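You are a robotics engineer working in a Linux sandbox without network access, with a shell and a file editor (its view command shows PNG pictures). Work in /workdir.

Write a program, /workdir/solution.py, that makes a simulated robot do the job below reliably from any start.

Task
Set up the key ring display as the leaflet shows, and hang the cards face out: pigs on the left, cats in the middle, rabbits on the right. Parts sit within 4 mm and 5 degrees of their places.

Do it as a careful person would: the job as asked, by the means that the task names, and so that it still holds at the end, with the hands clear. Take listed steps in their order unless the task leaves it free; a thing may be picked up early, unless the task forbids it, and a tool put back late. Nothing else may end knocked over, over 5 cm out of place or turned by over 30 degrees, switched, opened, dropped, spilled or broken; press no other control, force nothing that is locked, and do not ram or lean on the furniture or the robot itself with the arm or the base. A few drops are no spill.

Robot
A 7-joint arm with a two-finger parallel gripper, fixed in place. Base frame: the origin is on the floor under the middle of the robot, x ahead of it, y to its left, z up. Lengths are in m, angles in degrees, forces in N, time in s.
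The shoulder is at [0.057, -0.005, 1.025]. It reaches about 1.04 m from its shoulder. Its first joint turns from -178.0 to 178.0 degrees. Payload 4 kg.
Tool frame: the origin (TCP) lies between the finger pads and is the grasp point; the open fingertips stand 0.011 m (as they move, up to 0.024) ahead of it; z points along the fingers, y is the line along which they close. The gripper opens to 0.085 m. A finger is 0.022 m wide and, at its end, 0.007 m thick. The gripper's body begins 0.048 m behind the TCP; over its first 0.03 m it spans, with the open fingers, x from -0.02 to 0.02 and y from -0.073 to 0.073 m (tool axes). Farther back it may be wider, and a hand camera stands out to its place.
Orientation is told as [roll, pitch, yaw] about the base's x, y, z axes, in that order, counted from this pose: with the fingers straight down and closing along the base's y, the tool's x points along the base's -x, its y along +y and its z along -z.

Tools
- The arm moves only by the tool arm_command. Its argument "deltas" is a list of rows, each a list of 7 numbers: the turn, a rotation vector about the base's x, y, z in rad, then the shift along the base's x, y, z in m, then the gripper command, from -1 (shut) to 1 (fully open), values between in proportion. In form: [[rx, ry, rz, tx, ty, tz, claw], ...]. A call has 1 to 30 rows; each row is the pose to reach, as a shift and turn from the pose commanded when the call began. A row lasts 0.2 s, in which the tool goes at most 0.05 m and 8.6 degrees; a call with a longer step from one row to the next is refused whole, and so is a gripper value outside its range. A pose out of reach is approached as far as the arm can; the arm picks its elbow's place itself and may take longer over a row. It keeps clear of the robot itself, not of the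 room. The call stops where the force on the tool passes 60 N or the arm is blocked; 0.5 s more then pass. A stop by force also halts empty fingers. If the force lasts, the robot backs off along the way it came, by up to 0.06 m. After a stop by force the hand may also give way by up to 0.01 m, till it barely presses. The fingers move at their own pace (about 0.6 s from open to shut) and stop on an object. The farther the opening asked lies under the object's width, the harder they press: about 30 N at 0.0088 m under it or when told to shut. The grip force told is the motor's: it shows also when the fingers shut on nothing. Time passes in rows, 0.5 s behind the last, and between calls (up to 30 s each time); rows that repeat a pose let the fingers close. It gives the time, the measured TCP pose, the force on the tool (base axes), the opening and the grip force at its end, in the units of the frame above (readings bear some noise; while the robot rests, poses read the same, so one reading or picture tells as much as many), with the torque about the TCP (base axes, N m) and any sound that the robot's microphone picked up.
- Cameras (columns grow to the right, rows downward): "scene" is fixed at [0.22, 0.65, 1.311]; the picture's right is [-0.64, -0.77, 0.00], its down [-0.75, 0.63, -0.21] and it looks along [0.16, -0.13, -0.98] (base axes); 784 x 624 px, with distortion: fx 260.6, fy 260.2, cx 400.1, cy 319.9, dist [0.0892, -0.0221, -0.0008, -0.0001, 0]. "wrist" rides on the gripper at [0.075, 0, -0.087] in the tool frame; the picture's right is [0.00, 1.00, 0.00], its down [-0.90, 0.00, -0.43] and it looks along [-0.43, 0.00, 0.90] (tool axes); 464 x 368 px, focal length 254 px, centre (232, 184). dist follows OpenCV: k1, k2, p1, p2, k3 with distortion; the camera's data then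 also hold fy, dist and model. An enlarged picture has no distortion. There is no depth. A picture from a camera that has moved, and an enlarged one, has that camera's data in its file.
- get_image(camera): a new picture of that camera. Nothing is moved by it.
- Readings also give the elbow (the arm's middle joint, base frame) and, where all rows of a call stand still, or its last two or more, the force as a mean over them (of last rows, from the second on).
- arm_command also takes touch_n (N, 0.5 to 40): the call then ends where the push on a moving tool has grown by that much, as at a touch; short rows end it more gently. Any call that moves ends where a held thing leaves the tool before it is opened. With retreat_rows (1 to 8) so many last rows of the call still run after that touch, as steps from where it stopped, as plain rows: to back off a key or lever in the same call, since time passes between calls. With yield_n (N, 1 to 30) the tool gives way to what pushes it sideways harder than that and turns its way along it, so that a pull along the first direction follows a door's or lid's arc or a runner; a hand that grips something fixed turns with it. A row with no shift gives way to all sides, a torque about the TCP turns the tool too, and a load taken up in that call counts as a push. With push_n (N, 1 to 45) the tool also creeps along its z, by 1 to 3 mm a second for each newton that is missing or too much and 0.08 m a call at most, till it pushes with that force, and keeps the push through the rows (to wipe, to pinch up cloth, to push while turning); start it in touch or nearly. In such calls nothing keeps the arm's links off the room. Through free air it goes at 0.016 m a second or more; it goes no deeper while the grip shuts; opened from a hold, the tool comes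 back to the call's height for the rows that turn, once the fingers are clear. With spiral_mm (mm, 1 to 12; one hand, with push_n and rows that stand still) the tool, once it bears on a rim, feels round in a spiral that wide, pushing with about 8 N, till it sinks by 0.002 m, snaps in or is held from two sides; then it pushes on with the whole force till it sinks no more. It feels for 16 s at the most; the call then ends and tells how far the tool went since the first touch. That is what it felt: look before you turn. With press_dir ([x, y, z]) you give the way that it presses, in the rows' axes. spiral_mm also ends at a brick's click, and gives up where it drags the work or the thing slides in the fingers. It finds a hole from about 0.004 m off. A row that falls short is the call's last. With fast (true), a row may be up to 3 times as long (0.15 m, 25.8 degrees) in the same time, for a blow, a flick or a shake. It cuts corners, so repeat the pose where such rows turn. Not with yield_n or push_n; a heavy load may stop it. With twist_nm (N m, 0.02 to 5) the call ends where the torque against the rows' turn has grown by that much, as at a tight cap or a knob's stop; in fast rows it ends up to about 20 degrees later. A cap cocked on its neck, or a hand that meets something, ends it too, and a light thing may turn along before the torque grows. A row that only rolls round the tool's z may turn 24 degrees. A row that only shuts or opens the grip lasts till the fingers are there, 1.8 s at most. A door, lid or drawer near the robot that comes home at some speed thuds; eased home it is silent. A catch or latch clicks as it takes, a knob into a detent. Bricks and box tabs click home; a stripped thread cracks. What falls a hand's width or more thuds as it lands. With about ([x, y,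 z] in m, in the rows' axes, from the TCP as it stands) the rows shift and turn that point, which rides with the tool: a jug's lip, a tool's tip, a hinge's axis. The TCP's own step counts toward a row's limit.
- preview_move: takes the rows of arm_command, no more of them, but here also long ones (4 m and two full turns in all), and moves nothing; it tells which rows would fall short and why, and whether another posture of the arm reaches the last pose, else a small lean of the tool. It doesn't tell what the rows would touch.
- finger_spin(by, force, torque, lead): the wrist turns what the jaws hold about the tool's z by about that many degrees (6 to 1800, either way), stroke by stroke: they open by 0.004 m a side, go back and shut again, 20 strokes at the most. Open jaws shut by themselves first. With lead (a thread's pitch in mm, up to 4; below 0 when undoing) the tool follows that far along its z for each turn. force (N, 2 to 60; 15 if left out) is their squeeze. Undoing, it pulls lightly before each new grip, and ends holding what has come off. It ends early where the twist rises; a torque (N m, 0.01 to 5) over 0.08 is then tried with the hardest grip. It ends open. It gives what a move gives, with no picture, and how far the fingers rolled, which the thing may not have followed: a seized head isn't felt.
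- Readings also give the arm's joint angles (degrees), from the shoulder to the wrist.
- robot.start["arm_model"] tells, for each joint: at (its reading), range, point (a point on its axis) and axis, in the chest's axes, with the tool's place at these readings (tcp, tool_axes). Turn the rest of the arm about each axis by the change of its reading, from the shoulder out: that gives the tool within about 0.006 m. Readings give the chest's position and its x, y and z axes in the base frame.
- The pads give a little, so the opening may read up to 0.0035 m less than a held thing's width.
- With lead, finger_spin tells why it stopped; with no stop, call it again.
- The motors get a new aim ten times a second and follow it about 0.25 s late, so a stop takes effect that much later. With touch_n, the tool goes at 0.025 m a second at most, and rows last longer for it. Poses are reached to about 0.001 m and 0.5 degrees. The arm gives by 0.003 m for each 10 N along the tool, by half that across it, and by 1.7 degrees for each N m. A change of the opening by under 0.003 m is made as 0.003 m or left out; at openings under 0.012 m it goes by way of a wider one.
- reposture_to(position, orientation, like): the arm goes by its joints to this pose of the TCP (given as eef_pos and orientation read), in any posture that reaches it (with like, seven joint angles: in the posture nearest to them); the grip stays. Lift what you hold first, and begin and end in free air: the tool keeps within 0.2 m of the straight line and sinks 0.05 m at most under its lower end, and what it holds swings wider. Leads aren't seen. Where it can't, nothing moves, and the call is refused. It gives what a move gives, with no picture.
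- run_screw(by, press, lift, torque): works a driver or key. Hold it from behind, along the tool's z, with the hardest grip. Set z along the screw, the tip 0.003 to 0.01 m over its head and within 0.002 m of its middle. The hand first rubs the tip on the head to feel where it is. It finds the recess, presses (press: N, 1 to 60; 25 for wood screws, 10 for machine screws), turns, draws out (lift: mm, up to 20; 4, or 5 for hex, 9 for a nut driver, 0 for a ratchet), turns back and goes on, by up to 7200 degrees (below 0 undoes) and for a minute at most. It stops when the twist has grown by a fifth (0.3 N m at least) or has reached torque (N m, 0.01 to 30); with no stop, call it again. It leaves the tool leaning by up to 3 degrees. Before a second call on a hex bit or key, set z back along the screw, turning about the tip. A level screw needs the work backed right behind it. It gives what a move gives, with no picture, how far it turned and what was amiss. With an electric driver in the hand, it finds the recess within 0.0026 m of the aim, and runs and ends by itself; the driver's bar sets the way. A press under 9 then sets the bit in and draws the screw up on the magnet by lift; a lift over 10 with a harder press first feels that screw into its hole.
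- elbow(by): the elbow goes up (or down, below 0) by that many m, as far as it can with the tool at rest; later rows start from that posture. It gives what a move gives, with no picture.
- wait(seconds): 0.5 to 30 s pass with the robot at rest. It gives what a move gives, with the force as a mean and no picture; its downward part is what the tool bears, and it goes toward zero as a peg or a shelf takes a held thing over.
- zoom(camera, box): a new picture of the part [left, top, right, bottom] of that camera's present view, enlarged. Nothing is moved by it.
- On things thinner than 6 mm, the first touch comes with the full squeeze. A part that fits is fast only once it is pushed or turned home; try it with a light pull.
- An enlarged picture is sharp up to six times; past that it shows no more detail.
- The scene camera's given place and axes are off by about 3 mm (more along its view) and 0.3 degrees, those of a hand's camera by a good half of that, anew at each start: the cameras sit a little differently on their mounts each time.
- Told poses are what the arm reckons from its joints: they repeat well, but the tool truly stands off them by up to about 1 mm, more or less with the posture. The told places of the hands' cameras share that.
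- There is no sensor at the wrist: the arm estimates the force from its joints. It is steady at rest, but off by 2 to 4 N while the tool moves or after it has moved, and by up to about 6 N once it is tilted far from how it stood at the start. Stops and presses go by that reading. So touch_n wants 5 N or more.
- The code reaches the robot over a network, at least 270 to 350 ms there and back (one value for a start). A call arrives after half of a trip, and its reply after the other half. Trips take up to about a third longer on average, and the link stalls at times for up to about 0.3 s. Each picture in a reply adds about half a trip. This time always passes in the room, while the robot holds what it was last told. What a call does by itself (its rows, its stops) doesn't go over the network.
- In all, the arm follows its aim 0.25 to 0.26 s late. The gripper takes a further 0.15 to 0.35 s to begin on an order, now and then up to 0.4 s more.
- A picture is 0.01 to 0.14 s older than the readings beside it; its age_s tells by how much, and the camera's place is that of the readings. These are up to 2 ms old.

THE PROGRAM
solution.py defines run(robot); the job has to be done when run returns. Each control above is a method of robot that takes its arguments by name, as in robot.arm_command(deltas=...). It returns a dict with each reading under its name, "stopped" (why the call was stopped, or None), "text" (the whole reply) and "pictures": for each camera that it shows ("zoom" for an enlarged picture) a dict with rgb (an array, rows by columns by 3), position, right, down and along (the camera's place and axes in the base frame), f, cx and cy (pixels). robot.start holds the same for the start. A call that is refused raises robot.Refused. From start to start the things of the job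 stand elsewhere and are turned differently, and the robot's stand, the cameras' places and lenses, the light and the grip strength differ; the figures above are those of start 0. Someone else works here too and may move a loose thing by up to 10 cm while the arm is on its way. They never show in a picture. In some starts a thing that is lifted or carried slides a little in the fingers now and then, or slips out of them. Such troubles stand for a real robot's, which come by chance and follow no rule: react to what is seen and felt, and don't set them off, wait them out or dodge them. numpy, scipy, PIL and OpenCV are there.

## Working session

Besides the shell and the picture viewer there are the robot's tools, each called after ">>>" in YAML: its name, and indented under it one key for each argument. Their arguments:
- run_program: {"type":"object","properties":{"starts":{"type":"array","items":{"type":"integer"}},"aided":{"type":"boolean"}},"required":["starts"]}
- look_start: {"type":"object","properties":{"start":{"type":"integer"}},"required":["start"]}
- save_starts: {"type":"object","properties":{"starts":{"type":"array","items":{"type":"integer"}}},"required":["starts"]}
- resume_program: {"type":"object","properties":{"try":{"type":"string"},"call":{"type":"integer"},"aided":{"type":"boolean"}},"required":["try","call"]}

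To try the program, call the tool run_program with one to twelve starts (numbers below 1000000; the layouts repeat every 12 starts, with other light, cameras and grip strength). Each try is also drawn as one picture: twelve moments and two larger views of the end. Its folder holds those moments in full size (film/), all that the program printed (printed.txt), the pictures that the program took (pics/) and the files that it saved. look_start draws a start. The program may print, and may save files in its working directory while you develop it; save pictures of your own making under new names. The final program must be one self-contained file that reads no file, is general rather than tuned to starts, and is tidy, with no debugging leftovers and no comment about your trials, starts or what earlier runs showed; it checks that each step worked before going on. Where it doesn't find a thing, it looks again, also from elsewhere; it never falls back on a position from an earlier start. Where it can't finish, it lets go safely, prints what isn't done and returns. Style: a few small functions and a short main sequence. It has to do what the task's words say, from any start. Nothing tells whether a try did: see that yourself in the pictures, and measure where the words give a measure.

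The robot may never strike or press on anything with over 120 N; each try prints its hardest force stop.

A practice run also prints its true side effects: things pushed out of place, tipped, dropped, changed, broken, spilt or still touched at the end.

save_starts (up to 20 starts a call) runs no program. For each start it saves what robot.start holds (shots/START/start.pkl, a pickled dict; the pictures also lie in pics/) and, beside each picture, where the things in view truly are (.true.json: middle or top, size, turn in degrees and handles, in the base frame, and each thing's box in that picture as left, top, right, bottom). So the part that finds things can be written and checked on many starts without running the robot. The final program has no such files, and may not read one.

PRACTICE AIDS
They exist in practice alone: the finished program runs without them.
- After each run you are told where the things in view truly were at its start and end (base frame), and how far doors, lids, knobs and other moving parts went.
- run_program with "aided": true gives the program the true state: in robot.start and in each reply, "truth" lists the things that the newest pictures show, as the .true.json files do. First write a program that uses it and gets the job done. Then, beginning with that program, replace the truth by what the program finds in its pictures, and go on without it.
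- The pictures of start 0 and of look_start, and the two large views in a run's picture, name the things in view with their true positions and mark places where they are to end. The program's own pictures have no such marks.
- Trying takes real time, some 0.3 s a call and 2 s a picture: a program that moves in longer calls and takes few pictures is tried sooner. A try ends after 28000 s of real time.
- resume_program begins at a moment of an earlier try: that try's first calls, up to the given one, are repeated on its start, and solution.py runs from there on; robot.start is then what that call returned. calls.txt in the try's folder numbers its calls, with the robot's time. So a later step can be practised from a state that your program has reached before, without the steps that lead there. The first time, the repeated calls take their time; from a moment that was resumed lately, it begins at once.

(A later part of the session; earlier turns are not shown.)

>>> run_program:
  starts: [2]
  aided: true

```text
start 2: the program ran to its end; ended at 2 s after 5 calls; force stops 0; side effects: none; picture: runs/003_start2/film.png
truly, at the start (base frame, m): display plinth middle [0.329, 0.518, 0.764], turned -45.0 degrees; grooved post middle [-0.006, 0.593, 0.764], turned 37.0 degrees; grooved post middle [0.04, 0.639, 0.764], turned 37.0 degrees; peg panel middle [0.171, 0.777, 0.797], turned -45.0 degrees; dark wooden peg middle [0.392, 0.286, 0.78], turned -45.0 degrees; pig key ring card middle [0.569, 0.34, 0.792], turned -45.0 degrees; dark wooden peg middle [0.431, 0.247, 0.78], turned -45.0 degrees; cat key ring card middle [0.702, 0.295, 0.756], turned -131.0 degrees; dark wooden peg middle [0.47, 0.208, 0.78], turned -45.0 degrees; rabbit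 key ring card middle [0.512, 0.397, 0.792], turned -45.0 degrees; peg panel middle [0.132, 0.738, 0.797], turned -45.0 degrees; dark wooden peg middle [0.354, 0.248, 0.78], turned -45.0 degrees; pig key ring card middle [0.594, 0.196, 0.786], turned 118.0 degrees; dark wooden peg middle [0.393, 0.209, 0.78], turned -45.0 degrees; cat key ring card middle [0.463, 0.347, 0.792], turned -45.0 degrees; dark wooden peg middle [0.432, 0.17, 0.78], turned -45.0 degrees
truly, at the end (base frame, m): display plinth middle [0.329, 0.518, 0.764], turned -45.0 degrees; grooved post middle [-0.006, 0.593, 0.764], turned 37.0 degrees; grooved post middle [0.04, 0.639, 0.764], turned 37.0 degrees; peg panel middle [0.171, 0.777, 0.797], turned -45.0 degrees; dark wooden peg middle [0.392, 0.286, 0.78], turned -45.0 degrees; pig key ring card middle [0.569, 0.34, 0.792], turned -45.0 degrees; dark wooden peg middle [0.431, 0.247, 0.78], turned -45.0 degrees; cat key ring card middle [0.702, 0.295, 0.756], turned -131.0 degrees; dark wooden peg middle [0.47, 0.208, 0.78], turned -45.0 degrees; rabbit key ring card middle [0.512, 0.397, 0.792], turned -45.0 degrees; peg panel middle [0.132, 0.738, 0.797], turned -45.0 degrees; dark wooden peg middle [0.354, 0.248, 0.78], turned -45.0 degrees; pig key ring card middle [0.594, 0.196, 0.786], turned 118.0 degrees; dark wooden peg middle [0.393, 0.209, 0.78], turned -45.0 degrees; cat key ring card middle [0.463, 0.347, 0.792], turned -45.0 degrees; dark wooden peg middle [0.432, 0.17, 0.78], turned -45.0 degrees
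 0.295, 0.756], 'size': [0.046, 0.015, 0.076], 'yaw': -131.0, 'tilt': 90, 'foot_top_z': [0.749, 0.764]}, {'name': 'dark wooden peg', 'centre': [0.47, 0.208, 0.78], 'size': [0.008, 0.008, 0.05], 'yaw': -45.0, 'tilt': 0, 'foot_top_z': [0.755, 0.805]}, {'name': 'rabbit key ring card', 'centre': [0.512, 0.397, 0.792], 'size': [0.046, 0.015, 0.076], 'yaw': -45.0, 'tilt': 6, 'foot_top_z': [0.754, 0.831]}, {'name': 'peg panel', 'centre': [0.132, 0.738, 0.797], 'size': [0.206, 0.015, 0.084], 'yaw': -45.0, 'tilt': 0, 'foot_top_z': [0.755, 0.839]}, {'name': 'dark wooden peg', 'centre': [0.354, 0.248, 0.78], 'size': [0.008, 0.008, 0.05], 'yaw': -45.0, 'tilt': 0, 'foot_top_z': [0.755, 0.805]}, {'name': 'pig key ring card', 'centre': [0.594, 0.196, 0.786], 'size': [0.046, 0.015, 0.076], 'yaw': 118.0, 'tilt': 7, 'foot_top_z': [0.748, 0.825]}, {'name': 'dark wooden peg', 'centre': [0.393, 0.209, 0.78], 'size': [0.008, 0.008, 0.05], 'yaw': -45.0, 'tilt': 0, 'foot_top_z': [0.755, 0.805]}, {'name': 'cat key ring card', 'centre': [0.463, 0.347, 0.792], 'size': [0.046, 0.015, 0.076], 'yaw': -45.0, 'tilt': 6, 'foot_top_z': [0.754, 0.831]}, {'name': 'dark wooden peg', 'centre': [0.432, 0.17, 0.78], 'size': [0.008, 0.008, 0.05], 'yaw': -45.0, 'tilt': 0, 'foot_top_z': [0.755, 0.805]}]
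7.49 times; it has an f, cx and cy of its own {'position': array([0.05  , 0.5   , 1.4753]), 'right': array([ 0.1484, -0.9889,  0.    ]), 'down': array([-0.9193, -0.138 , -0.3685]), 'along': array([ 0.3644,  0.0547, -0.9296]), 'f': 2641.7, 'cx': 502.6, 'cy': 1805.8, 'age_s': 0.044, 'rgb': (630, 784, 3)}
7.51 times; it has an f, cx and cy of its own {'position': array([0.05  , 0.5   , 1.4753]), 'right': array([ 0.1484, -0.9889,  0.    ]), 'down': array([-0.9193, -0.138 , -0.3685]), 'along': array([ 0.3644,  0.0547, -0.9296]), 'f': 2646.5, 'cx': -187.7, 'cy': 2011.1, 'age_s': 0.029, 'rgb': (630, 784, 3)}
6.48 times; it has an f, cx and cy of its own {'position': array([0.05  , 0.5   , 1.4753]), 'right': array([ 0.1484, -0.9889,  0.    ]), 'down': array([-0.9193, -0.138 , -0.3685]), 'along': array([ 0.3644,  0.0547, -0.9296]), 'f': 2282.5, 'cx': 392.6, 'cy': 1080.2, 'age_s': 0.048, 'rgb': (630, 784, 3)}
7.24 times; it has an f, cx and cy of its own {'position': array([0.05  , 0.5   , 1.4753]), 'right': array([ 0.1484, -0.9889,  0.    ]), 'down': array([-0.9193, -0.138 , -0.3685]), 'along': array([ 0.3644,  0.0547, -0.9296]), 'f': 2552.4, 'cx': -175.1, 'cy': 1411.2, 'age_s': 0.047, 'rgb': (630, 784, 3)}
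```

```bash
cd /workdir; ls -R runs/003_start2; cat runs/003_start2/calls.txt
```

```text
runs/003_start2:
calls.txt
film
film.png
pics
printed.txt
solution.py

runs/003_start2/film:
00_0s.png
01_0s.png
02_0s.png
03_0s.png
04_0s.png
05_0s.png
06_2s.png
07_2s.png
08_2s.png
09_2s.png
10_2s.png
11_2s.png

runs/003_start2/pics:
000_scene.json
000_scene.png
000_wrist.json
000_wrist.png
001_zoom.json
001_zoom.png
002_zoom.json
002_zoom.png
003_zoom.json
003_zoom.png
004_zoom.json
004_zoom.png
005_zoom.json
005_zoom.png
1 0.2 s zoom
2 0.6 s zoom
3 1.1 s zoom
4 1.5 s zoom
5 2.0 s zoom
```

View /workdir/runs/003_start2/film.png

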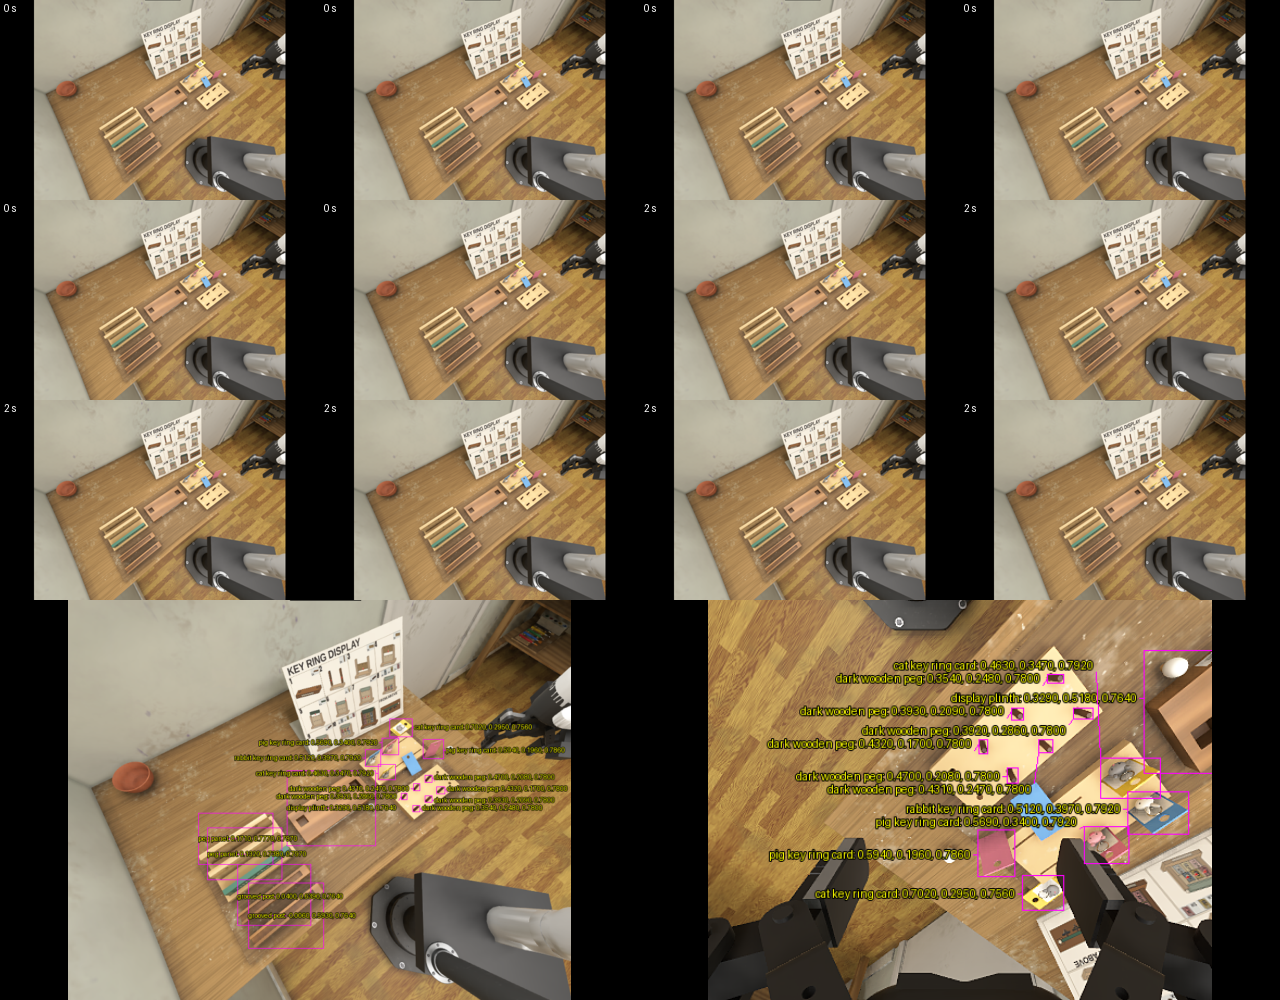

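```bash
cd /workdir; python3 -c "
import cv2,numpy as np
I=[cv2.imread(f'runs/003_start2/pics/00{i}_zoom.png') for i in (2,3,4,5)]
cv2.imwrite('tmp/a.png',np.vstack([np.hstack(I[:2]),np.hstack(I[2:])]))"
```

```text
(no output)
```

View /workdir/tmp/a.png

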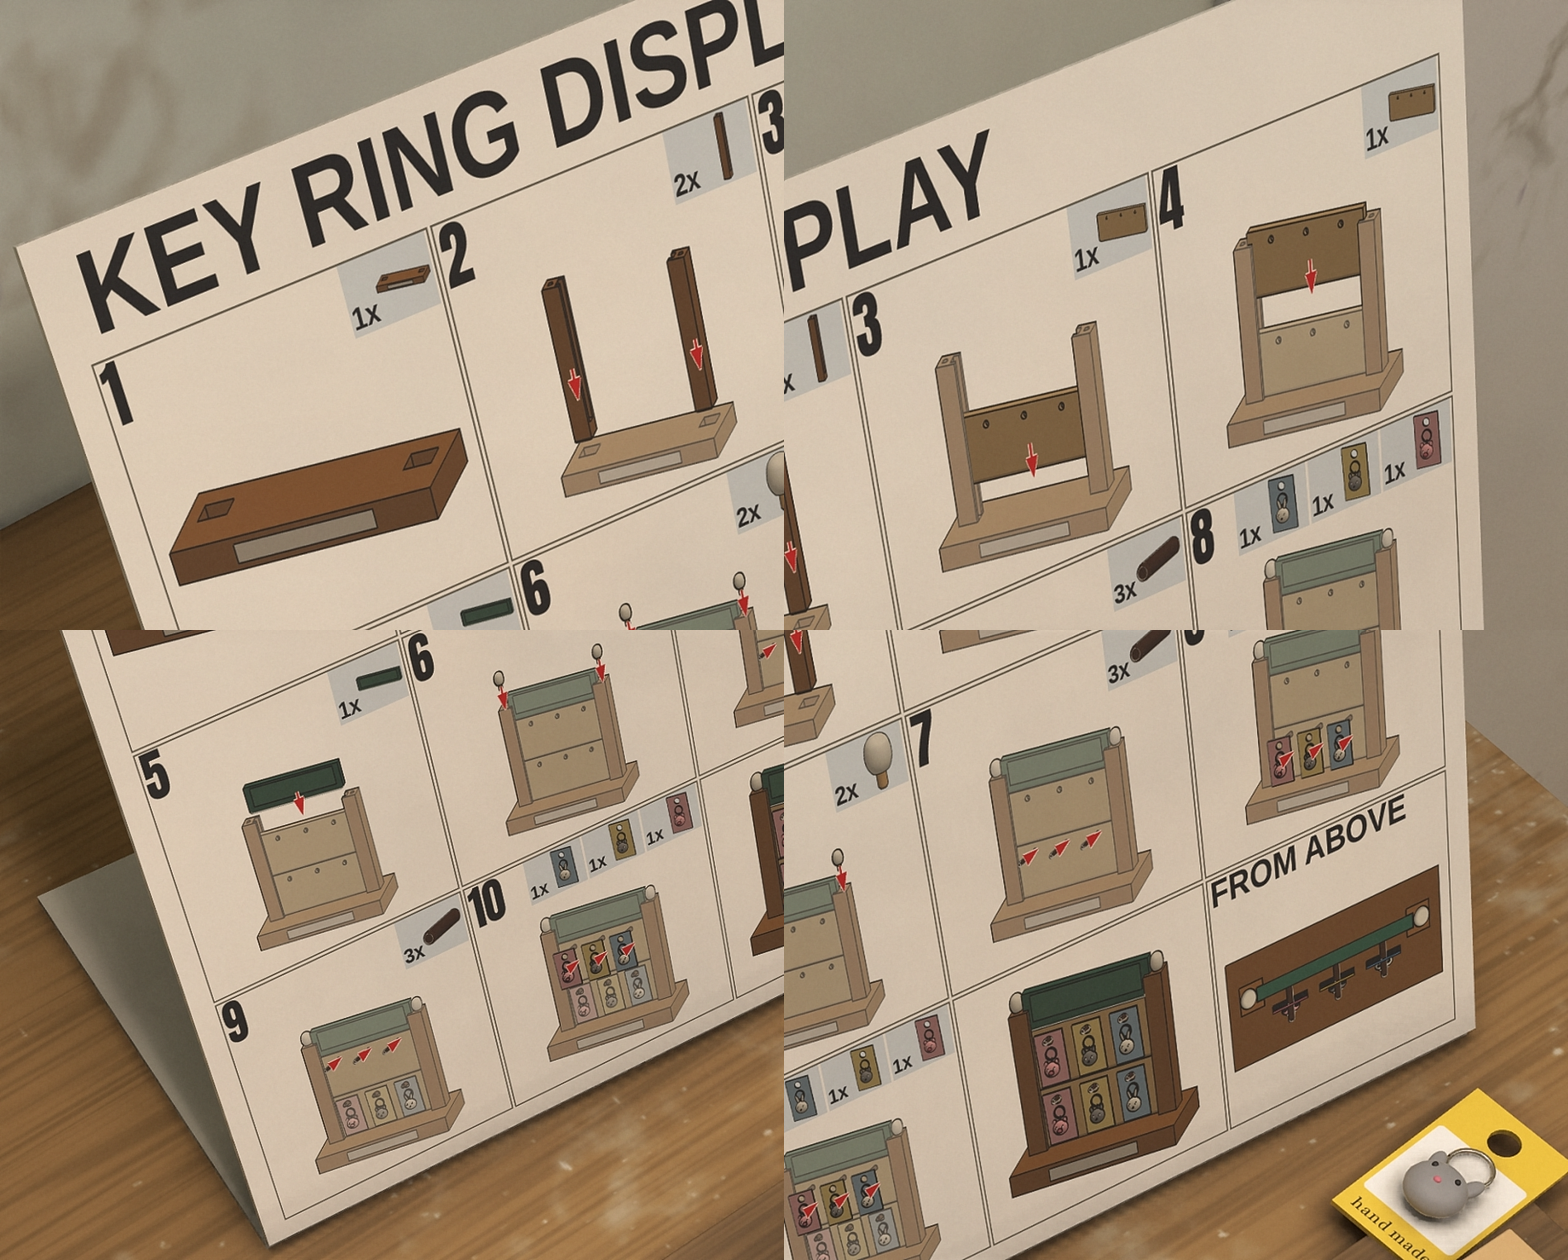

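```bash
cd /workdir; cat > solution.py <<'E'
import numpy as np, cv2
def proj(p,P):
    P=np.array(P)-p['position']; v=np.array([P@p['right'],P@p['down'],P@p['along']])
    K=np.array([[p['f'],0,p['cx']],[0,p.get('fy',p['f']),p['cy']],[0,0,1]])
    return cv2.projectPoints(v[None],np.zeros(3),np.zeros(3),K,p.get('dist',np.zeros(5)))[0].ravel()
def run(robot):
    sc=robot.start['pictures']['scene']
    T=robot.start['truth']
    def mean(n): return np.mean([t['centre'] for t in T if n in t['name']],0)
    for n,w in (('plinth',0.2),('post',0.17),('peg panel',0.17),('wooden peg',0.13),('card',0.19)):
        c=mean(n); u=proj(sc,c); d=(c-sc['position'])@sc['along']; h=sc['f']*w/d
        robot.zoom(camera='scene',box=[int(max(0,u[0]-h)),int(max(0,u[1]-h*.8)),int(min(784,u[0]+h)),int(min(624,u[1]+h*.8))])
E
```

```text
(no output)
```

>>> run_program:
  starts: [0,8]
  aided: true

```text
start 0: the program ran to its end; ended at 3 s after 5 calls; force stops 0; side effects: none; picture: runs/004_start0/film.png
truly, at the start (base frame, m): display plinth middle [0.401, 0.472, 0.764], turned -133.0 degrees; grooved post middle [0.021, 0.632, 0.764], turned -1.0 degrees; grooved post middle [0.066, 0.679, 0.764], turned -1.0 degrees; peg panel middle [0.193, 0.821, 0.797], turned -43.0 degrees; dark wooden peg middle [0.428, 0.336, 0.78], turned -43.0 degrees; pig key ring card middle [0.608, 0.504, 0.754], turned -9.0 degrees; dark wooden peg middle [0.468, 0.299, 0.78], turned -43.0 degrees; cat key ring card middle [0.704, 0.333, 0.761], turned -110.0 degrees; dark wooden peg middle [0.508, 0.261, 0.78], turned -43.0 degrees; rabbit key ring card middle [0.545, 0.451, 0.792], turned -43.0 degrees; peg panel middle [0.155, 0.781, 0.797], turned -43.0 degrees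; dark wooden peg middle [0.391, 0.297, 0.78], turned -43.0 degrees; pig key ring card middle [0.619, 0.279, 0.774], turned -31.0 degrees; dark wooden peg middle [0.431, 0.259, 0.78], turned -43.0 degrees; cat key ring card middle [0.497, 0.4, 0.792], turned -43.0 degrees; dark wooden peg middle [0.471, 0.222, 0.78], turned -43.0 degrees
truly, at the end (base frame, m): display plinth middle [0.401, 0.472, 0.764], turned -133.0 degrees; grooved post middle [0.021, 0.632, 0.764], turned -1.0 degrees; grooved post middle [0.066, 0.679, 0.764], turned -1.0 degrees; peg panel middle [0.193, 0.821, 0.797], turned -43.0 degrees; dark wooden peg middle [0.428, 0.336, 0.78], turned -43.0 degrees; pig key ring card middle [0.608, 0.504, 0.754], turned -9.0 degrees; dark wooden peg middle [0.468, 0.299, 0.78], turned -43.0 degrees; cat key ring card middle [0.704, 0.333, 0.761], turned -110.0 degrees; dark wooden peg middle [0.508, 0.261, 0.78], turned -43.0 degrees; rabbit key ring card middle [0.545, 0.451, 0.792], turned -43.0 degrees; peg panel middle [0.155, 0.781, 0.797], turned -43.0 degrees; dark wooden peg middle [0.391, 0.297, 0.78], turned -43.0 degrees; pig key ring card middle [0.619, 0.279, 0.774], turned -31.0 degrees; dark wooden peg middle [0.431, 0.259, 0.78], turned -43.0 degrees; cat key ring card middle [0.497, 0.4, 0.792], turned -43.0 degrees; dark wooden peg middle [0.471, 0.222, 0.78], turned -43.0 degrees

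start 8: the program ran to its end; ended at 3 s after 5 calls; force stops 0; side effects: none; picture: runs/004_start8/film.png
truly, at the start (base frame, m): display plinth middle [0.226, 0.388, 0.764], turned -135.0 degrees; grooved post middle [-0.028, 0.565, 0.764], turned -127.0 degrees; grooved post middle [0.019, 0.61, 0.764], turned -127.0 degrees; peg panel middle [0.153, 0.744, 0.797], turned -46.0 degrees; dark wooden peg middle [0.361, 0.247, 0.78], turned -46.0 degrees; pig key ring card middle [0.657, 0.308, 0.746], turned 124.0 degrees; dark wooden peg middle [0.399, 0.207, 0.78], turned -46.0 degrees; cat key ring card middle [0.686, 0.247, 0.755], turned 20.0 degrees; dark wooden peg middle [0.437, 0.167, 0.78], turned -46.0 degrees; rabbit key ring card middle [0.508, 0.374, 0.761], turned -75.0 degrees; peg panel middle [0.114, 0.706, 0.797], turned -46.0 degrees; dark wooden peg middle [0.322, 0.21, 0.78], turned -46.0 degrees; pig key ring card middle [0.595, 0.132, 0.753], turned 135.0 degrees; dark wooden peg middle [0.36, 0.17, 0.78], turned -46.0 degrees; cat key ring card middle [0.417, 0.307, 0.761], turned 154.0 degrees; dark wooden peg middle [0.398, 0.13, 0.78], turned -46.0 degrees
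truly, at the end (base frame, m): display plinth middle [0.226, 0.388, 0.764], turned -135.0 degrees; grooved post middle [-0.028, 0.565, 0.764], turned -127.0 degrees; grooved post middle [0.019, 0.61, 0.764], turned -127.0 degrees; peg panel middle [0.153, 0.744, 0.797], turned -46.0 degrees; dark wooden peg middle [0.361, 0.247, 0.78], turned -46.0 degrees; pig key ring card middle [0.657, 0.308, 0.746], turned 124.0 degrees; dark wooden peg middle [0.399, 0.207, 0.78], turned -46.0 degrees; cat key ring card middle [0.686, 0.247, 0.755], turned 20.0 degrees; dark wooden peg middle [0.437, 0.167, 0.78], turned -46.0 degrees; rabbit key ring card middle [0.508, 0.374, 0.761], turned -75.0 degrees; peg panel middle [0.114, 0.706, 0.797], turned -46.0 degrees; dark wooden peg middle [0.322, 0.21, 0.78], turned -46.0 degrees; pig key ring card middle [0.595, 0.132, 0.753], turned 135.0 degrees; dark wooden peg middle [0.36, 0.17, 0.78], turned -46.0 degrees; cat key ring card middle [0.417, 0.307, 0.761], turned 154.0 degrees; dark wooden peg middle [0.398, 0.13, 0.78], turned -46.0 degrees
```

```bash
cd /workdir; cat > tmp/mo.py <<'E'
import sys,cv2,numpy as np
# mo.py out cols width files...
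out,cols,w=sys.argv[1],int(sys.argv[2]),int(sys.argv[3]); F=sys.argv[4:]
I=[]
h=int(w*0.8)
for f in F:
    im=cv2.imread(f); s=min(w/im.shape[1],h/im.shape[0]); im=cv2.resize(im,None,fx=s,fy=s,interpolation=cv2.INTER_AREA if s<1 else cv2.INTER_CUBIC)
    c=np.zeros((h,w,3),np.uint8); c[:im.shape[0],:im.shape[1]]=im[:h,:w]
    cv2.putText(c,f.split('/')[-1][:-4],(4,14),0,0.45,(0,255,255),1); I.append(c)
while len(I)%cols: I.append(np.zeros_like(I[0]))
cv2.imwrite(out,np.vstack([np.hstack(I[i:i+cols]) for i in range(0,len(I),cols)]))
E
python3 tmp/mo.py tmp/a.png 2 784 runs/004_start0/pics/00{1,2,3,5}_zoom.png;python3 tmp/mo.py tmp/b.png 2 784 runs/004_start8/pics/00{2,3,4,5}_zoom.png
```

```text
(no output)
```

View /workdir/tmp/a.png

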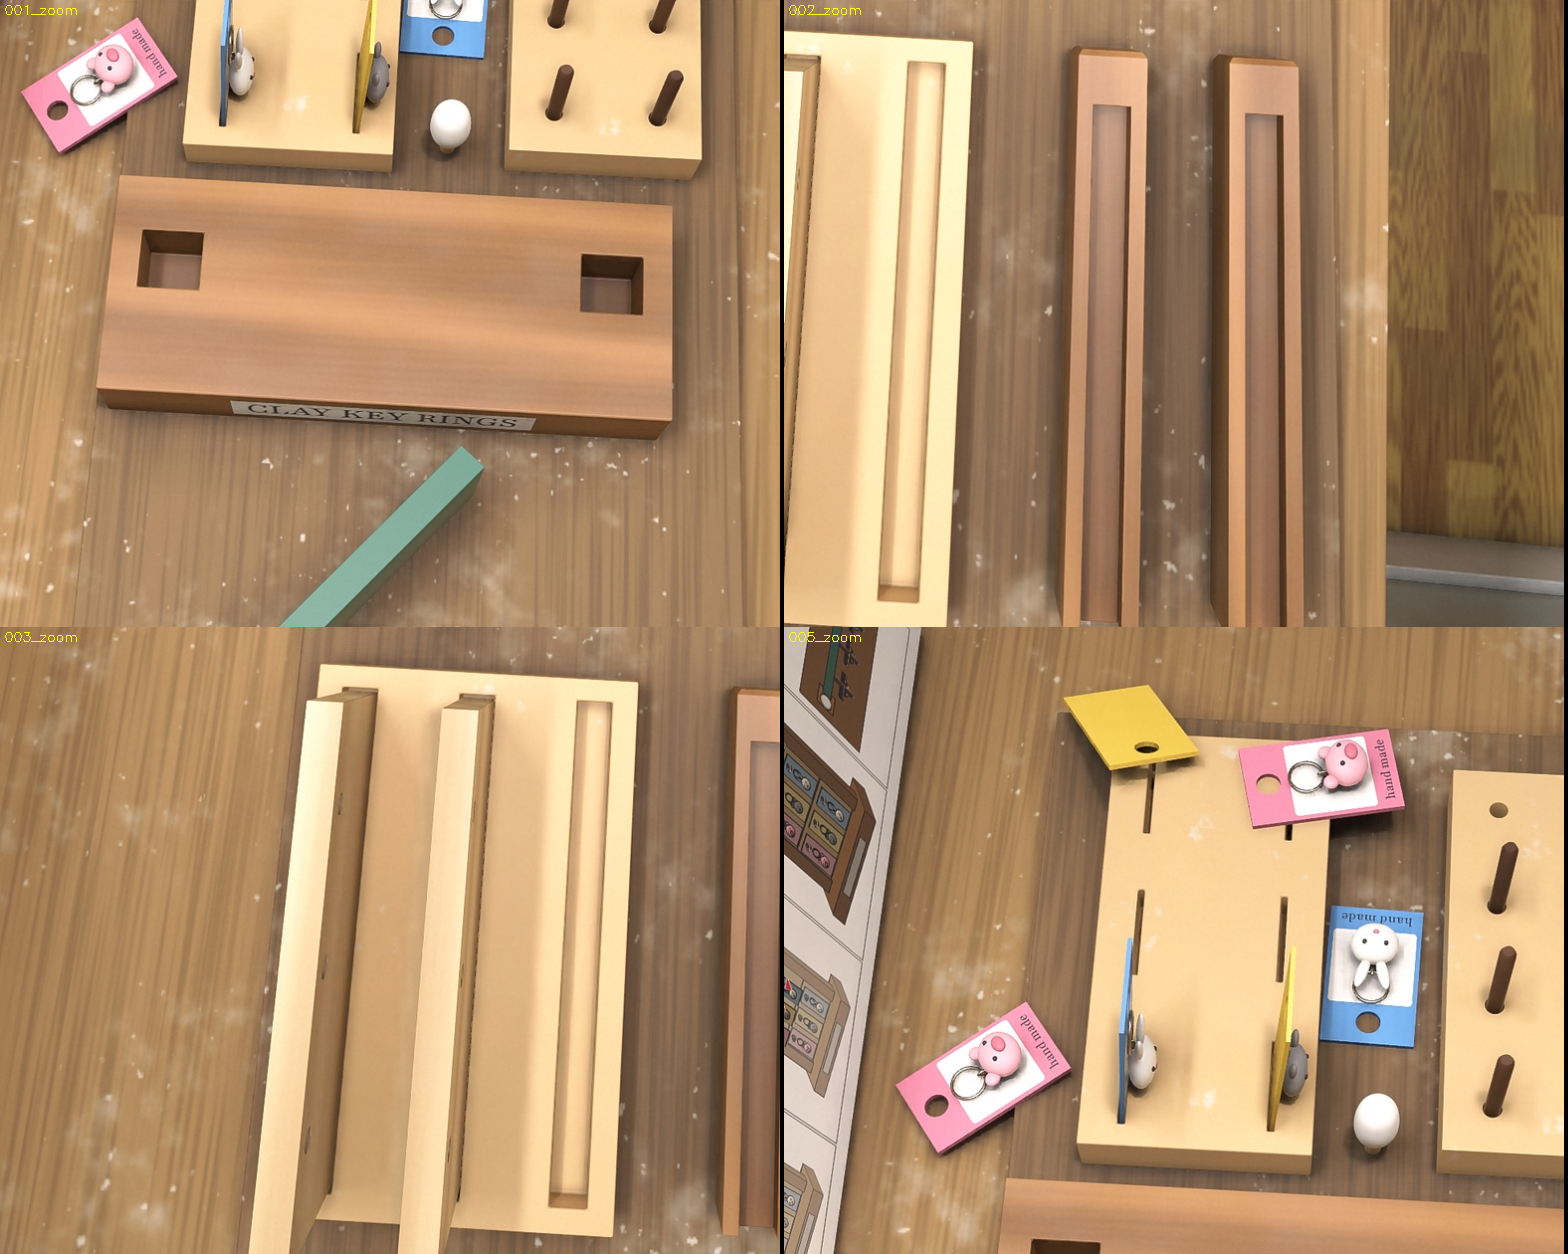

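View /workdir/tmp/b.png

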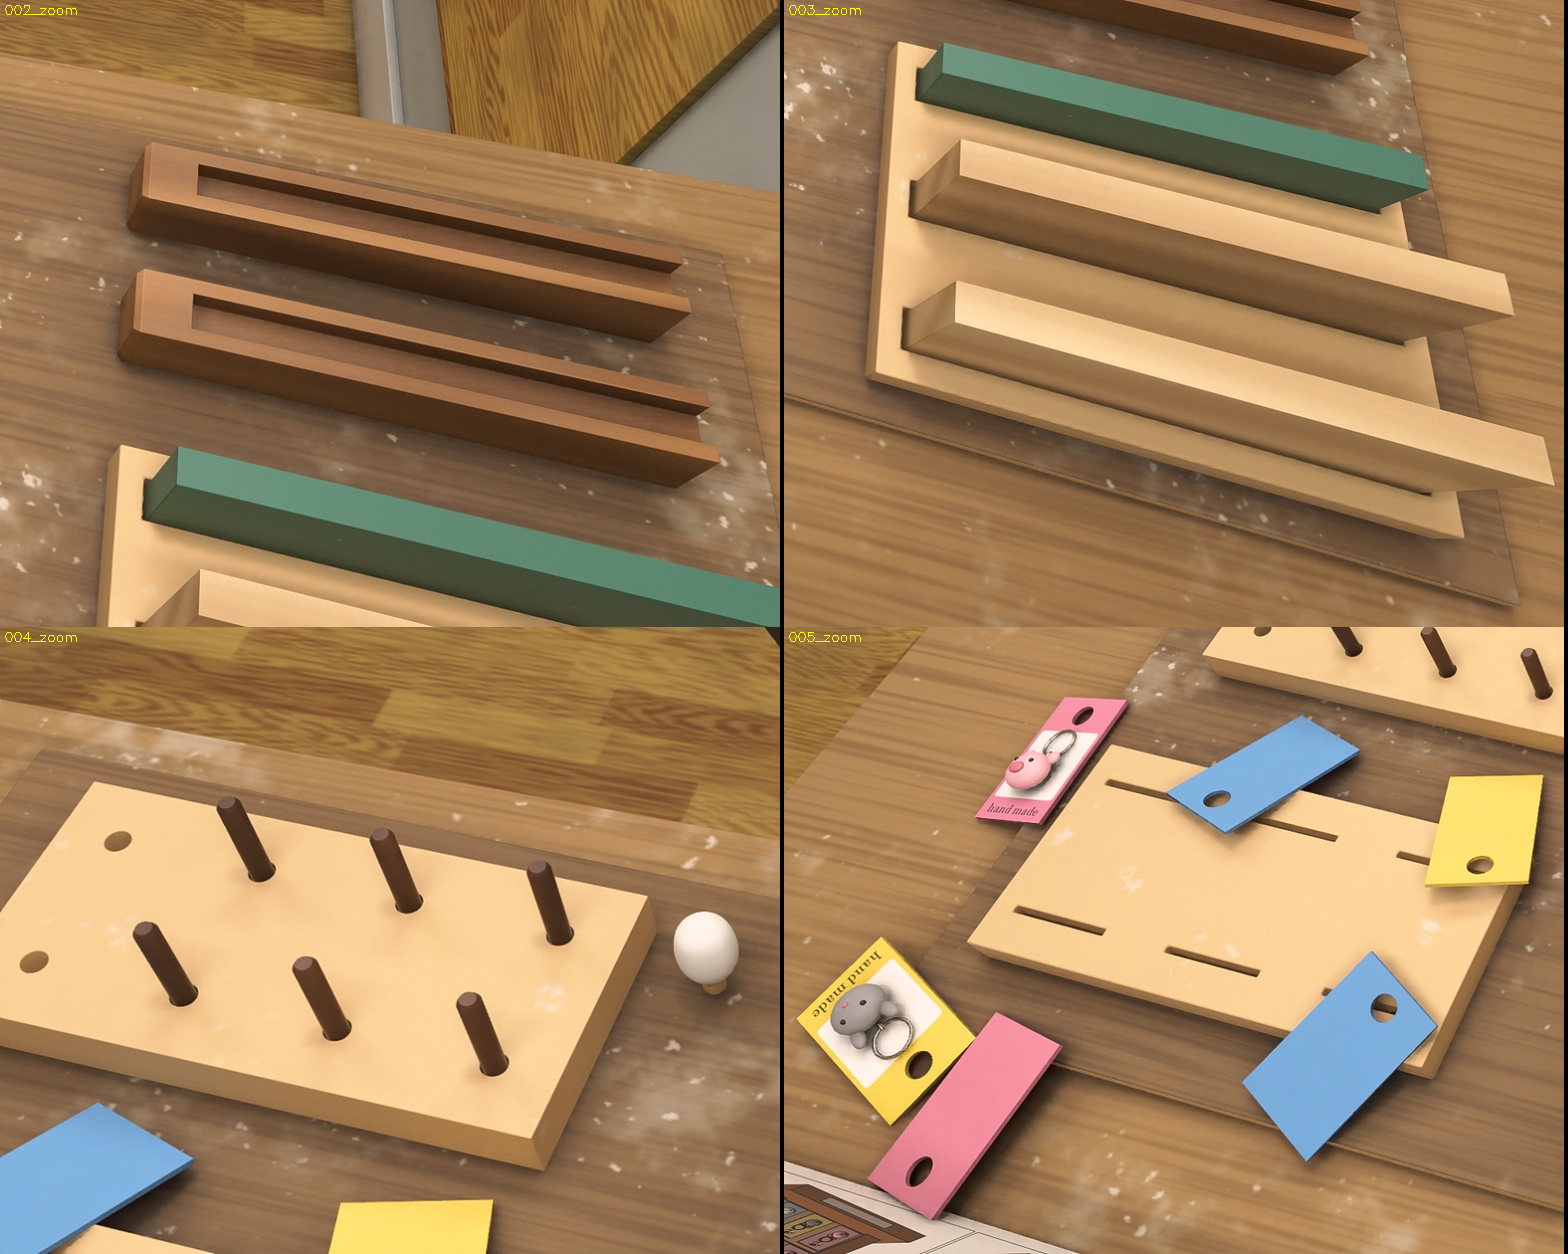

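```bash
cd /workdir; mkdir -p dev; cat > dev/x0.py <<'E'
import numpy as np, cv2, time, os, pickle
from scipy.spatial.transform import Rotation as Rot
R0=np.diag([-1.,1,-1])
def unit(v): v=np.asarray(v,float); return v/np.linalg.norm(v)
def hd(a): return np.array([np.cos(np.radians(a)),np.sin(np.radians(a)),0])
def tool(z,x):
    z=unit(z); x=unit(np.asarray(x,float)-z*(z@x)); return np.c_[x,np.cross(z,x),z]
def down(az,tilt=0):
    "camera on side az; tool z leans toward az by tilt"
    t=np.radians(tilt); return tool(hd(az)*np.sin(t)+np.array([0,0,-np.cos(t)]),hd(az)*np.cos(t)+np.array([0,0,np.sin(t)]))
def Rof(r): return Rot.from_euler('xyz',r['orientation'],degrees=True).as_matrix()@R0
def eul(R): return Rot.from_matrix(R@R0).as_euler('xyz',degrees=True).tolist()
class Arm:
    def __init__(s,robot):
        s.robot=robot; s.r=robot.start; s.p=np.array(s.r['eef_pos']); s.R=Rof(s.r); s.g=1 if s.r['gripper_force']<3 else -1
    def go(s,p=None,R=None,w=None,step=0.045,hold=0,**k):
        p=s.p if p is None else np.array(p,float); R=s.R if R is None else R
        if w is not None: s.g=w/0.085*2-1
        rv=Rot.from_matrix(R@s.R.T).as_rotvec(); d=p-s.p
        n=int(max(1,np.ceil(np.linalg.norm(d)/step),np.ceil(np.linalg.norm(rv)/0.14)))
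        if n+hold>30:
            s.go(s.p+d/2,Rot.from_rotvec(rv/2).as_matrix()@s.R,step=step,**k); 
            if s.r['stopped']: return s.r
            return s.go(p,R,step=step,hold=hold,**k)
        rows=[[*(rv*min(1,i/n)),*(d*min(1,i/n)),s.g] for i in range(1,n+1+hold)]
        s.r=s.robot.arm_command(deltas=np.array(rows).tolist(),**k)
        if s.r['stopped']: s.p=np.array(s.r['eef_pos']); s.R=Rof(s.r); print('STOP',s.r['stopped'])
        else: s.p,s.R=p,R
        return s.r
    def rep(s,p,R,like=None):
        k={} if like is None else dict(like=like)
        s.r=s.robot.reposture_to(position=list(map(float,p)),orientation=eul(R),**k); s.p=np.array(p,float); s.R=R; return s.r
    def look(s,target,R,dist):
        "put target on the optical axis"
        al=R@np.array([-0.43,0,0.903]); return np.array(target)-al*dist-R@np.array([0.075,0,-0.087])
    def zoom(s,k=1,u=232,v=184):
        w,h=232/k,184/k
        u=np.clip(u,w,464-w); v=np.clip(v,h,368-h)
        return s.robot.zoom(camera='wrist',box=[u-w,v-h,u+w,v+h])['pictures']['zoom']
    def show(s,t=''):
        r=s.r; print(t,'p',r['eef_pos'],'err',np.round((np.array(r['eef_pos'])-s.p)*1e3,1),'rerr',np.round(Rot.from_matrix(Rof(r)@s.R.T).as_rotvec(degrees=True),2),'F',r['force'],'w',r['width'],r['gripper_force'],'q',r['joint angles'])
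E
cat > dev/e.py <<'E'
def run(robot):
    a=Arm(robot); t0=time.time()
    print(os.getcwd(),[m for m in dir(robot) if not m.startswith('_')])
    r=a.go(a.p+[0,0,0.05]); print(r['text'],list(r),list(r['pictures']),time.time()-t0)
    r=a.rep([0.33,0.42,1.05],down(45),like=[50,20,0,80,0,80,0]); print(r['text'],list(r),time.time()-t0)
    c=np.array([0.329,0.518,0.779])
    a.go(a.look(c,down(45,25.5),0.28),down(45,25.5)); a.show(); print(time.time()-t0)
    p=a.zoom(1); print({k:(v if k!='rgb' else v.shape) for k,v in p.items()},time.time()-t0)
    p=a.zoom(1.5); print({k:(v if k!='rgb' else v.shape) for k,v in p.items()},time.time()-t0)
    p=a.zoom(3); print({k:(v if k!='rgb' else v.shape) for k,v in p.items()},time.time()-t0)
    print(robot.preview_move(deltas=[[0,0,0,0.3,0.3,0,1],[0,0,0,0.6,0.6,0,1]]))
    robot.get_image(camera='scene')
E
cat dev/x0.py dev/e.py > solution.py
```

```text
(no output)
```

>>> run_program:
  starts: [2]

```text
start 2: the program ran to its end; ended at 14 s after 8 calls; force stops 0; side effects: none; picture: runs/005_start2/film.png
truly, at the start (base frame, m): display plinth middle [0.329, 0.518, 0.764], turned -45.0 degrees; grooved post middle [-0.006, 0.593, 0.764], turned 37.0 degrees; grooved post middle [0.04, 0.639, 0.764], turned 37.0 degrees; peg panel middle [0.171, 0.777, 0.797], turned -45.0 degrees; dark wooden peg middle [0.392, 0.286, 0.78], turned -45.0 degrees; pig key ring card middle [0.569, 0.34, 0.792], turned -45.0 degrees; dark wooden peg middle [0.431, 0.247, 0.78], turned -45.0 degrees; cat key ring card middle [0.702, 0.295, 0.756], turned -131.0 degrees; dark wooden peg middle [0.47, 0.208, 0.78], turned -45.0 degrees; rabbit key ring card middle [0.512, 0.397, 0.792], turned -45.0 degrees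; peg panel middle [0.132, 0.738, 0.797], turned -45.0 degrees; dark wooden peg middle [0.354, 0.248, 0.78], turned -45.0 degrees; pig key ring card middle [0.594, 0.196, 0.786], turned 118.0 degrees; dark wooden peg middle [0.393, 0.209, 0.78], turned -45.0 degrees; cat key ring card middle [0.463, 0.347, 0.792], turned -45.0 degrees; dark wooden peg middle [0.432, 0.17, 0.78], turned -45.0 degrees
truly, at the end (base frame, m): display plinth middle [0.329, 0.518, 0.764], turned -45.0 degrees; grooved post middle [-0.006, 0.593, 0.764], turned 37.0 degrees; grooved post middle [0.04, 0.639, 0.764], turned 37.0 degrees; peg panel middle [0.171, 0.777, 0.797], turned -45.0 degrees; dark wooden peg middle [0.392, 0.286, 0.78], turned -45.0 degrees; pig key ring card middle [0.569, 0.34, 0.792], turned -45.0 degrees; dark wooden peg middle [0.431, 0.247, 0.78], turned -45.0 degrees; cat key ring card middle [0.702, 0.295, 0.756], turned -131.0 degrees; rabbit key ring card middle [0.512, 0.397, 0.792], turned -45.0 degrees; peg panel middle [0.132, 0.738, 0.797], turned -45.0 degrees; cat key ring card middle [0.463, 0.347, 0.792], turned -45.0 degrees; green header sign middle [0.093, 0.698, 0.781], turned -45.0 degrees; white clay finial middle [0.343, 0.389, 0.766], turned -55.0 degrees; display ware board middle [0.289, 0.477, 0.744], turned -45.0 degrees; panel rack middle [0.132, 0.738, 0.759], turned -45.0 degrees; card block middle [0.551, 0.322, 0.758], turned -45.0 degrees
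.1, 0.0]
force: [-0.5, -1.7, 0.1]
ft_torque: [0.25, -0.11, -0.1]
width: 0.0853
gripper_force: 0.1
joint angles: [-20.1, 17.5, -56.3, 86.7, 14.6, 83.5, 143.4]
elbow: [0.1711, -0.0501, 1.4279]
joints allow a turn about the tool's z of: [330.0, -80.0]
chest position: [-0.0, 0.0001, 1.0248]
chest axes: [[1.0, 0.0, 0.0], [0.0, 1.0, 0.0], [0.0, 0.0, 1.0]] ['stopped', 'text', 't', 'eef_pos', 'orientation', 'force', 'ft_torque', 'width', 'gripper_force', 'joint angles', 'elbow', "joints allow a turn about the tool's z of", 'chest position', 'chest axes', 'pictures'] [] 0.45321130752563477
t: 9.9
eef_pos: [0.33, 0.4196, 1.0497]
orientation: [-0.3, 0.0, -135.1]
force: [-0.2, -0.4, 0.7]
ft_torque: [0.08, -0.14, -0.05]
width: 0.0853
gripper_force: 0.1
joint angles: [55.8, 26.5, -1.9, 71.2, 0.6, 82.3, -12.7]
elbow: [0.1698, 0.1521, 1.401]
chest position: [-0.0, 0.0001, 1.0248]
chest axes: [[1.0, 0.0, 0.0], [0.0, 1.0, 0.0], [0.0, 0.0, 1.0]] ['stopped', 'text', 't', 'eef_pos', 'orientation', 'force', 'ft_torque', 'width', 'gripper_force', 'joint angles', 'elbow', 'chest position', 'chest axes', 'pictures'] 3.367962598800659
 p [0.3079, 0.4964, 0.948] err [ 0.4 -0.1 -0.2] rerr [-0.14  0.14  0.  ] F [-0.5, -1.8, 2.1] w 0.0853 0.0 q [72.5, 24.3, 5.1, 100.7, 14.4, 32.5, -33.9]
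4.35616397857666
{'position': array([0.3294, 0.5181, 1.059 ]), 'right': array([ 0.7079, -0.7063, -0.003 ]), 'down': array([-0.7063, -0.7079,  0.0026]), 'along': array([-3.9e-03,  2.0e-04, -1.0e+00]), 'f': 254.0, 'cx': 232.0, 'cy': 184.0, 'age_s': 0.034, 'rgb': (368, 464, 3)} 4.835904121398926
{'position': array([0.3294, 0.518 , 1.059 ]), 'right': array([ 0.708 , -0.7062, -0.0031]), 'down': array([-0.7062, -0.708 ,  0.0023]), 'along': array([-3.8e-03,  5.0e-04, -1.0e+00]), 'f': 381.0, 'cx': 232.0, 'cy': 184.0, 'age_s': 0.033, 'rgb': (368, 464, 3)} 5.265085458755493
{'position': array([0.3294, 0.518 , 1.059 ]), 'right': array([ 0.708 , -0.7063, -0.003 ]), 'down': array([-0.7063, -0.708 ,  0.0024]), 'along': array([-3.8e-03,  4.0e-04, -1.0e+00]), 'f': 762.5, 'cx': 232.0, 'cy': 184.0, 'age_s': 0.045, 'rgb': (368, 464, 3)} 5.62742280960083
{'stopped': None, 'text': 'would fall short: row 1, 2 (row 1: joint 4 at its end (1 is at the shoulder); short by 0.131 m and 0.0 degrees; no clear posture reaches the last pose from here)', 'would fall short': 'row 1, 2 (row 1: joint 4 at its end (1 is at the shoulder); short by 0.131 m and 0.0 degrees; no clear posture reaches the last pose from here)', 'pictures': {}}
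```

```bash
cd /workdir; d=$(ls -d runs/* | tail -1); cat $d/printed.txt $d/calls.txt; ls $d $d/pics
```

```text
/workdir/runs/005_start2 ['Refused', 'start']
t: 1.1
eef_pos: [0.4186, 0.1422, 1.0848]
orientation: [0.1, -0.1, 0.0]
force: [-0.5, -1.7, 0.1]
ft_torque: [0.25, -0.11, -0.1]
width: 0.0853
gripper_force: 0.1
joint angles: [-20.1, 17.5, -56.3, 86.7, 14.6, 83.5, 143.4]
elbow: [0.1711, -0.0501, 1.4279]
joints allow a turn about the tool's z of: [330.0, -80.0]
chest position: [-0.0, 0.0001, 1.0248]
chest axes: [[1.0, 0.0, 0.0], [0.0, 1.0, 0.0], [0.0, 0.0, 1.0]] ['stopped', 'text', 't', 'eef_pos', 'orientation', 'force', 'ft_torque', 'width', 'gripper_force', 'joint angles', 'elbow', "joints allow a turn about the tool's z of", 'chest position', 'chest axes', 'pictures'] [] 0.45321130752563477
t: 9.9
eef_pos: [0.33, 0.4196, 1.0497]
orientation: [-0.3, 0.0, -135.1]
force: [-0.2, -0.4, 0.7]
ft_torque: [0.08, -0.14, -0.05]
width: 0.0853
gripper_force: 0.1
joint angles: [55.8, 26.5, -1.9, 71.2, 0.6, 82.3, -12.7]
elbow: [0.1698, 0.1521, 1.401]
chest position: [-0.0, 0.0001, 1.0248]
chest axes: [[1.0, 0.0, 0.0], [0.0, 1.0, 0.0], [0.0, 0.0, 1.0]] ['stopped', 'text', 't', 'eef_pos', 'orientation', 'force', 'ft_torque', 'width', 'gripper_force', 'joint angles', 'elbow', 'chest position', 'chest axes', 'pictures'] 3.367962598800659
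 p [0.3079, 0.4964, 0.948] err [ 0.4 -0.1 -0.2] rerr [-0.14  0.14  0.  ] F [-0.5, -1.8, 2.1] w 0.0853 0.0 q [72.5, 24.3, 5.1, 100.7, 14.4, 32.5, -33.9]
4.35616397857666
{'position': array([0.3294, 0.5181, 1.059 ]), 'right': array([ 0.7079, -0.7063, -0.003 ]), 'down': array([-0.7063, -0.7079,  0.0026]), 'along': array([-3.9e-03,  2.0e-04, -1.0e+00]), 'f': 254.0, 'cx': 232.0, 'cy': 184.0, 'age_s': 0.034, 'rgb': (368, 464, 3)} 4.835904121398926
{'position': array([0.3294, 0.518 , 1.059 ]), 'right': array([ 0.708 , -0.7062, -0.0031]), 'down': array([-0.7062, -0.708 ,  0.0023]), 'along': array([-3.8e-03,  5.0e-04, -1.0e+00]), 'f': 381.0, 'cx': 232.0, 'cy': 184.0, 'age_s': 0.033, 'rgb': (368, 464, 3)} 5.265085458755493
{'position': array([0.3294, 0.518 , 1.059 ]), 'right': array([ 0.708 , -0.7063, -0.003 ]), 'down': array([-0.7063, -0.708 ,  0.0024]), 'along': array([-3.8e-03,  4.0e-04, -1.0e+00]), 'f': 762.5, 'cx': 232.0, 'cy': 184.0, 'age_s': 0.045, 'rgb': (368, 464, 3)} 5.62742280960083
{'stopped': None, 'text': 'would fall short: row 1, 2 (row 1: joint 4 at its end (1 is at the shoulder); short by 0.131 m and 0.0 degrees; no clear posture reaches the last pose from here)', 'would fall short': 'row 1, 2 (row 1: joint 4 at its end (1 is at the shoulder); short by 0.131 m and 0.0 degrees; no clear posture reaches the last pose from here)', 'pictures': {}}
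1 1.1 s arm_command
2 9.9 s reposture_to
3 11.5 s arm_command
4 11.8 s zoom
5 12.2 s zoom
6 12.7 s zoom
7 13.1 s preview_move
8 13.4 s get_image
runs/005_start2:
calls.txt
film
film.png
pics
printed.txt
solution.py

runs/005_start2/pics:
000_scene.json
000_scene.png
000_wrist.json
000_wrist.png
005_zoom.json
005_zoom.png
006_zoom.json
006_zoom.png
007_zoom.json
007_zoom.png
009_scene.json
009_scene.png
```

```bash
cd /workdir; cat >> dev/x0.py <<'E'
_LOG=open('log.txt','w')
def print(*a):
    _LOG.write(' '.join(str(x) for x in a)+'\n'); _LOG.flush()
E
cat > dev/e.py <<'E'
def run(robot):
    a=Arm(robot); seen={}
    def z(k=1,u=232,v=184):
        w,h=232/k,184/k
        r=robot.zoom(camera='wrist',box=[u-w,v-h,u+w,v+h])
        for t in r.get('truth',[]): seen[(t['name'],tuple(t['centre']))]=t
    a.rep([0.33,0.42,1.05],down(45),like=[50,20,0,80,0,80,0])
    V=down(45,25.5)
    for c,R,d,k in [([0.329,0.518,0.779],V,0.28,1.5),
        ([0.343,0.389,0.766],down(45,50),0.2,5),([0.343,0.389,0.766],down(-45,70),0.2,5),
        ([0.702,0.295,0.756],down(30,25.5),0.2,3.5),
        ([0.569,0.34,0.792],down(45,70),0.2,3),
        ([0.55,0.32,0.77],V,0.3,2),([0.42,0.22,0.77],V,0.3,2),
        ([0.594,0.196,0.786],down(0,60),0.25,3),
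        ([0.093,0.698,0.79],down(45,70),0.3,1.8),([0.132,0.738,0.8],down(45,70),0.3,1.8),
        ([0.132,0.738,0.8],V,0.3,1.5),([0.017,0.616,0.779],V,0.3,1.5),
        ([0.017-0.078,0.616+0.078,0.764],down(-45,75),0.22,3),
        ([0.017+0.078,0.616-0.078,0.764],down(135,75),0.22,3)]:
        p=a.look(c,R,d)
        a.go([a.p[0],a.p[1],1.0]); 
        try: a.rep([p[0],p[1],1.0],R)
        except robot.Refused as e: print(e); continue
        a.go(p); a.show(); z(k)
    for k in sorted(seen): t=seen[k]; t.pop('box',0); print(t)
    a.go([a.p[0],a.p[1],1.0])
E
cat dev/x0.py dev/e.py > solution.py
```

```text
(no output)
```

>>> run_program:
  starts: [2]
  aided: true

```text
start 2: the program ran to its end; ended at 118 s after 56 calls; force stops 0; side effects: none; picture: runs/006_start2/film.png
truly, at the start (base frame, m): display plinth middle [0.329, 0.518, 0.764], turned -45.0 degrees; grooved post middle [-0.006, 0.593, 0.764], turned 37.0 degrees; grooved post middle [0.04, 0.639, 0.764], turned 37.0 degrees; peg panel middle [0.171, 0.777, 0.797], turned -45.0 degrees; dark wooden peg middle [0.392, 0.286, 0.78], turned -45.0 degrees; pig key ring card middle [0.569, 0.34, 0.792], turned -45.0 degrees; dark wooden peg middle [0.431, 0.247, 0.78], turned -45.0 degrees; cat key ring card middle [0.702, 0.295, 0.756], turned -131.0 degrees; dark wooden peg middle [0.47, 0.208, 0.78], turned -45.0 degrees; rabbit key ring card middle [0.512, 0.397, 0.792], turned -45.0 degrees; peg panel middle [0.132, 0.738, 0.797], turned -45.0 degrees; dark wooden peg middle [0.354, 0.248, 0.78], turned -45.0 degrees; pig key ring card middle [0.594, 0.196, 0.786], turned 118.0 degrees; dark wooden peg middle [0.393, 0.209, 0.78], turned -45.0 degrees; cat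 key ring card middle [0.463, 0.347, 0.792], turned -45.0 degrees; dark wooden peg middle [0.432, 0.17, 0.78], turned -45.0 degrees
truly, at the end (base frame, m): display plinth middle [0.329, 0.518, 0.764], turned -45.0 degrees; grooved post middle [-0.006, 0.593, 0.764], turned 37.0 degrees; grooved post middle [0.04, 0.639, 0.764], turned 37.0 degrees; peg panel middle [0.171, 0.777, 0.797], turned -45.0 degrees; pig key ring card middle [0.569, 0.34, 0.792], turned -45.0 degrees; cat key ring card middle [0.702, 0.295, 0.756], turned -131.0 degrees; rabbit key ring card middle [0.512, 0.397, 0.792], turned -45.0 degrees; peg panel middle [0.132, 0.738, 0.797], turned -45.0 degrees; pig key ring card middle [0.594, 0.196, 0.786], turned 118.0 degrees; cat key ring card middle [0.463, 0.347, 0.792], turned -45.0 degrees; dark wooden peg middle [0.432, 0.17, 0.78], turned -45.0 degrees; rabbit key ring card middle [0.535, 0.258, 0.761], turned 131.0 degrees; green header sign middle [0.093, 0.698, 0.781], turned -45.0 degrees; display ware board middle [0.289, 0.477, 0.744], turned -45.0 degrees; panel rack middle [0.132, 0.738, 0.759], turned -45.0 degrees; peg block middle [0.431, 0.209, 0.759], turned -45.0 degrees
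```

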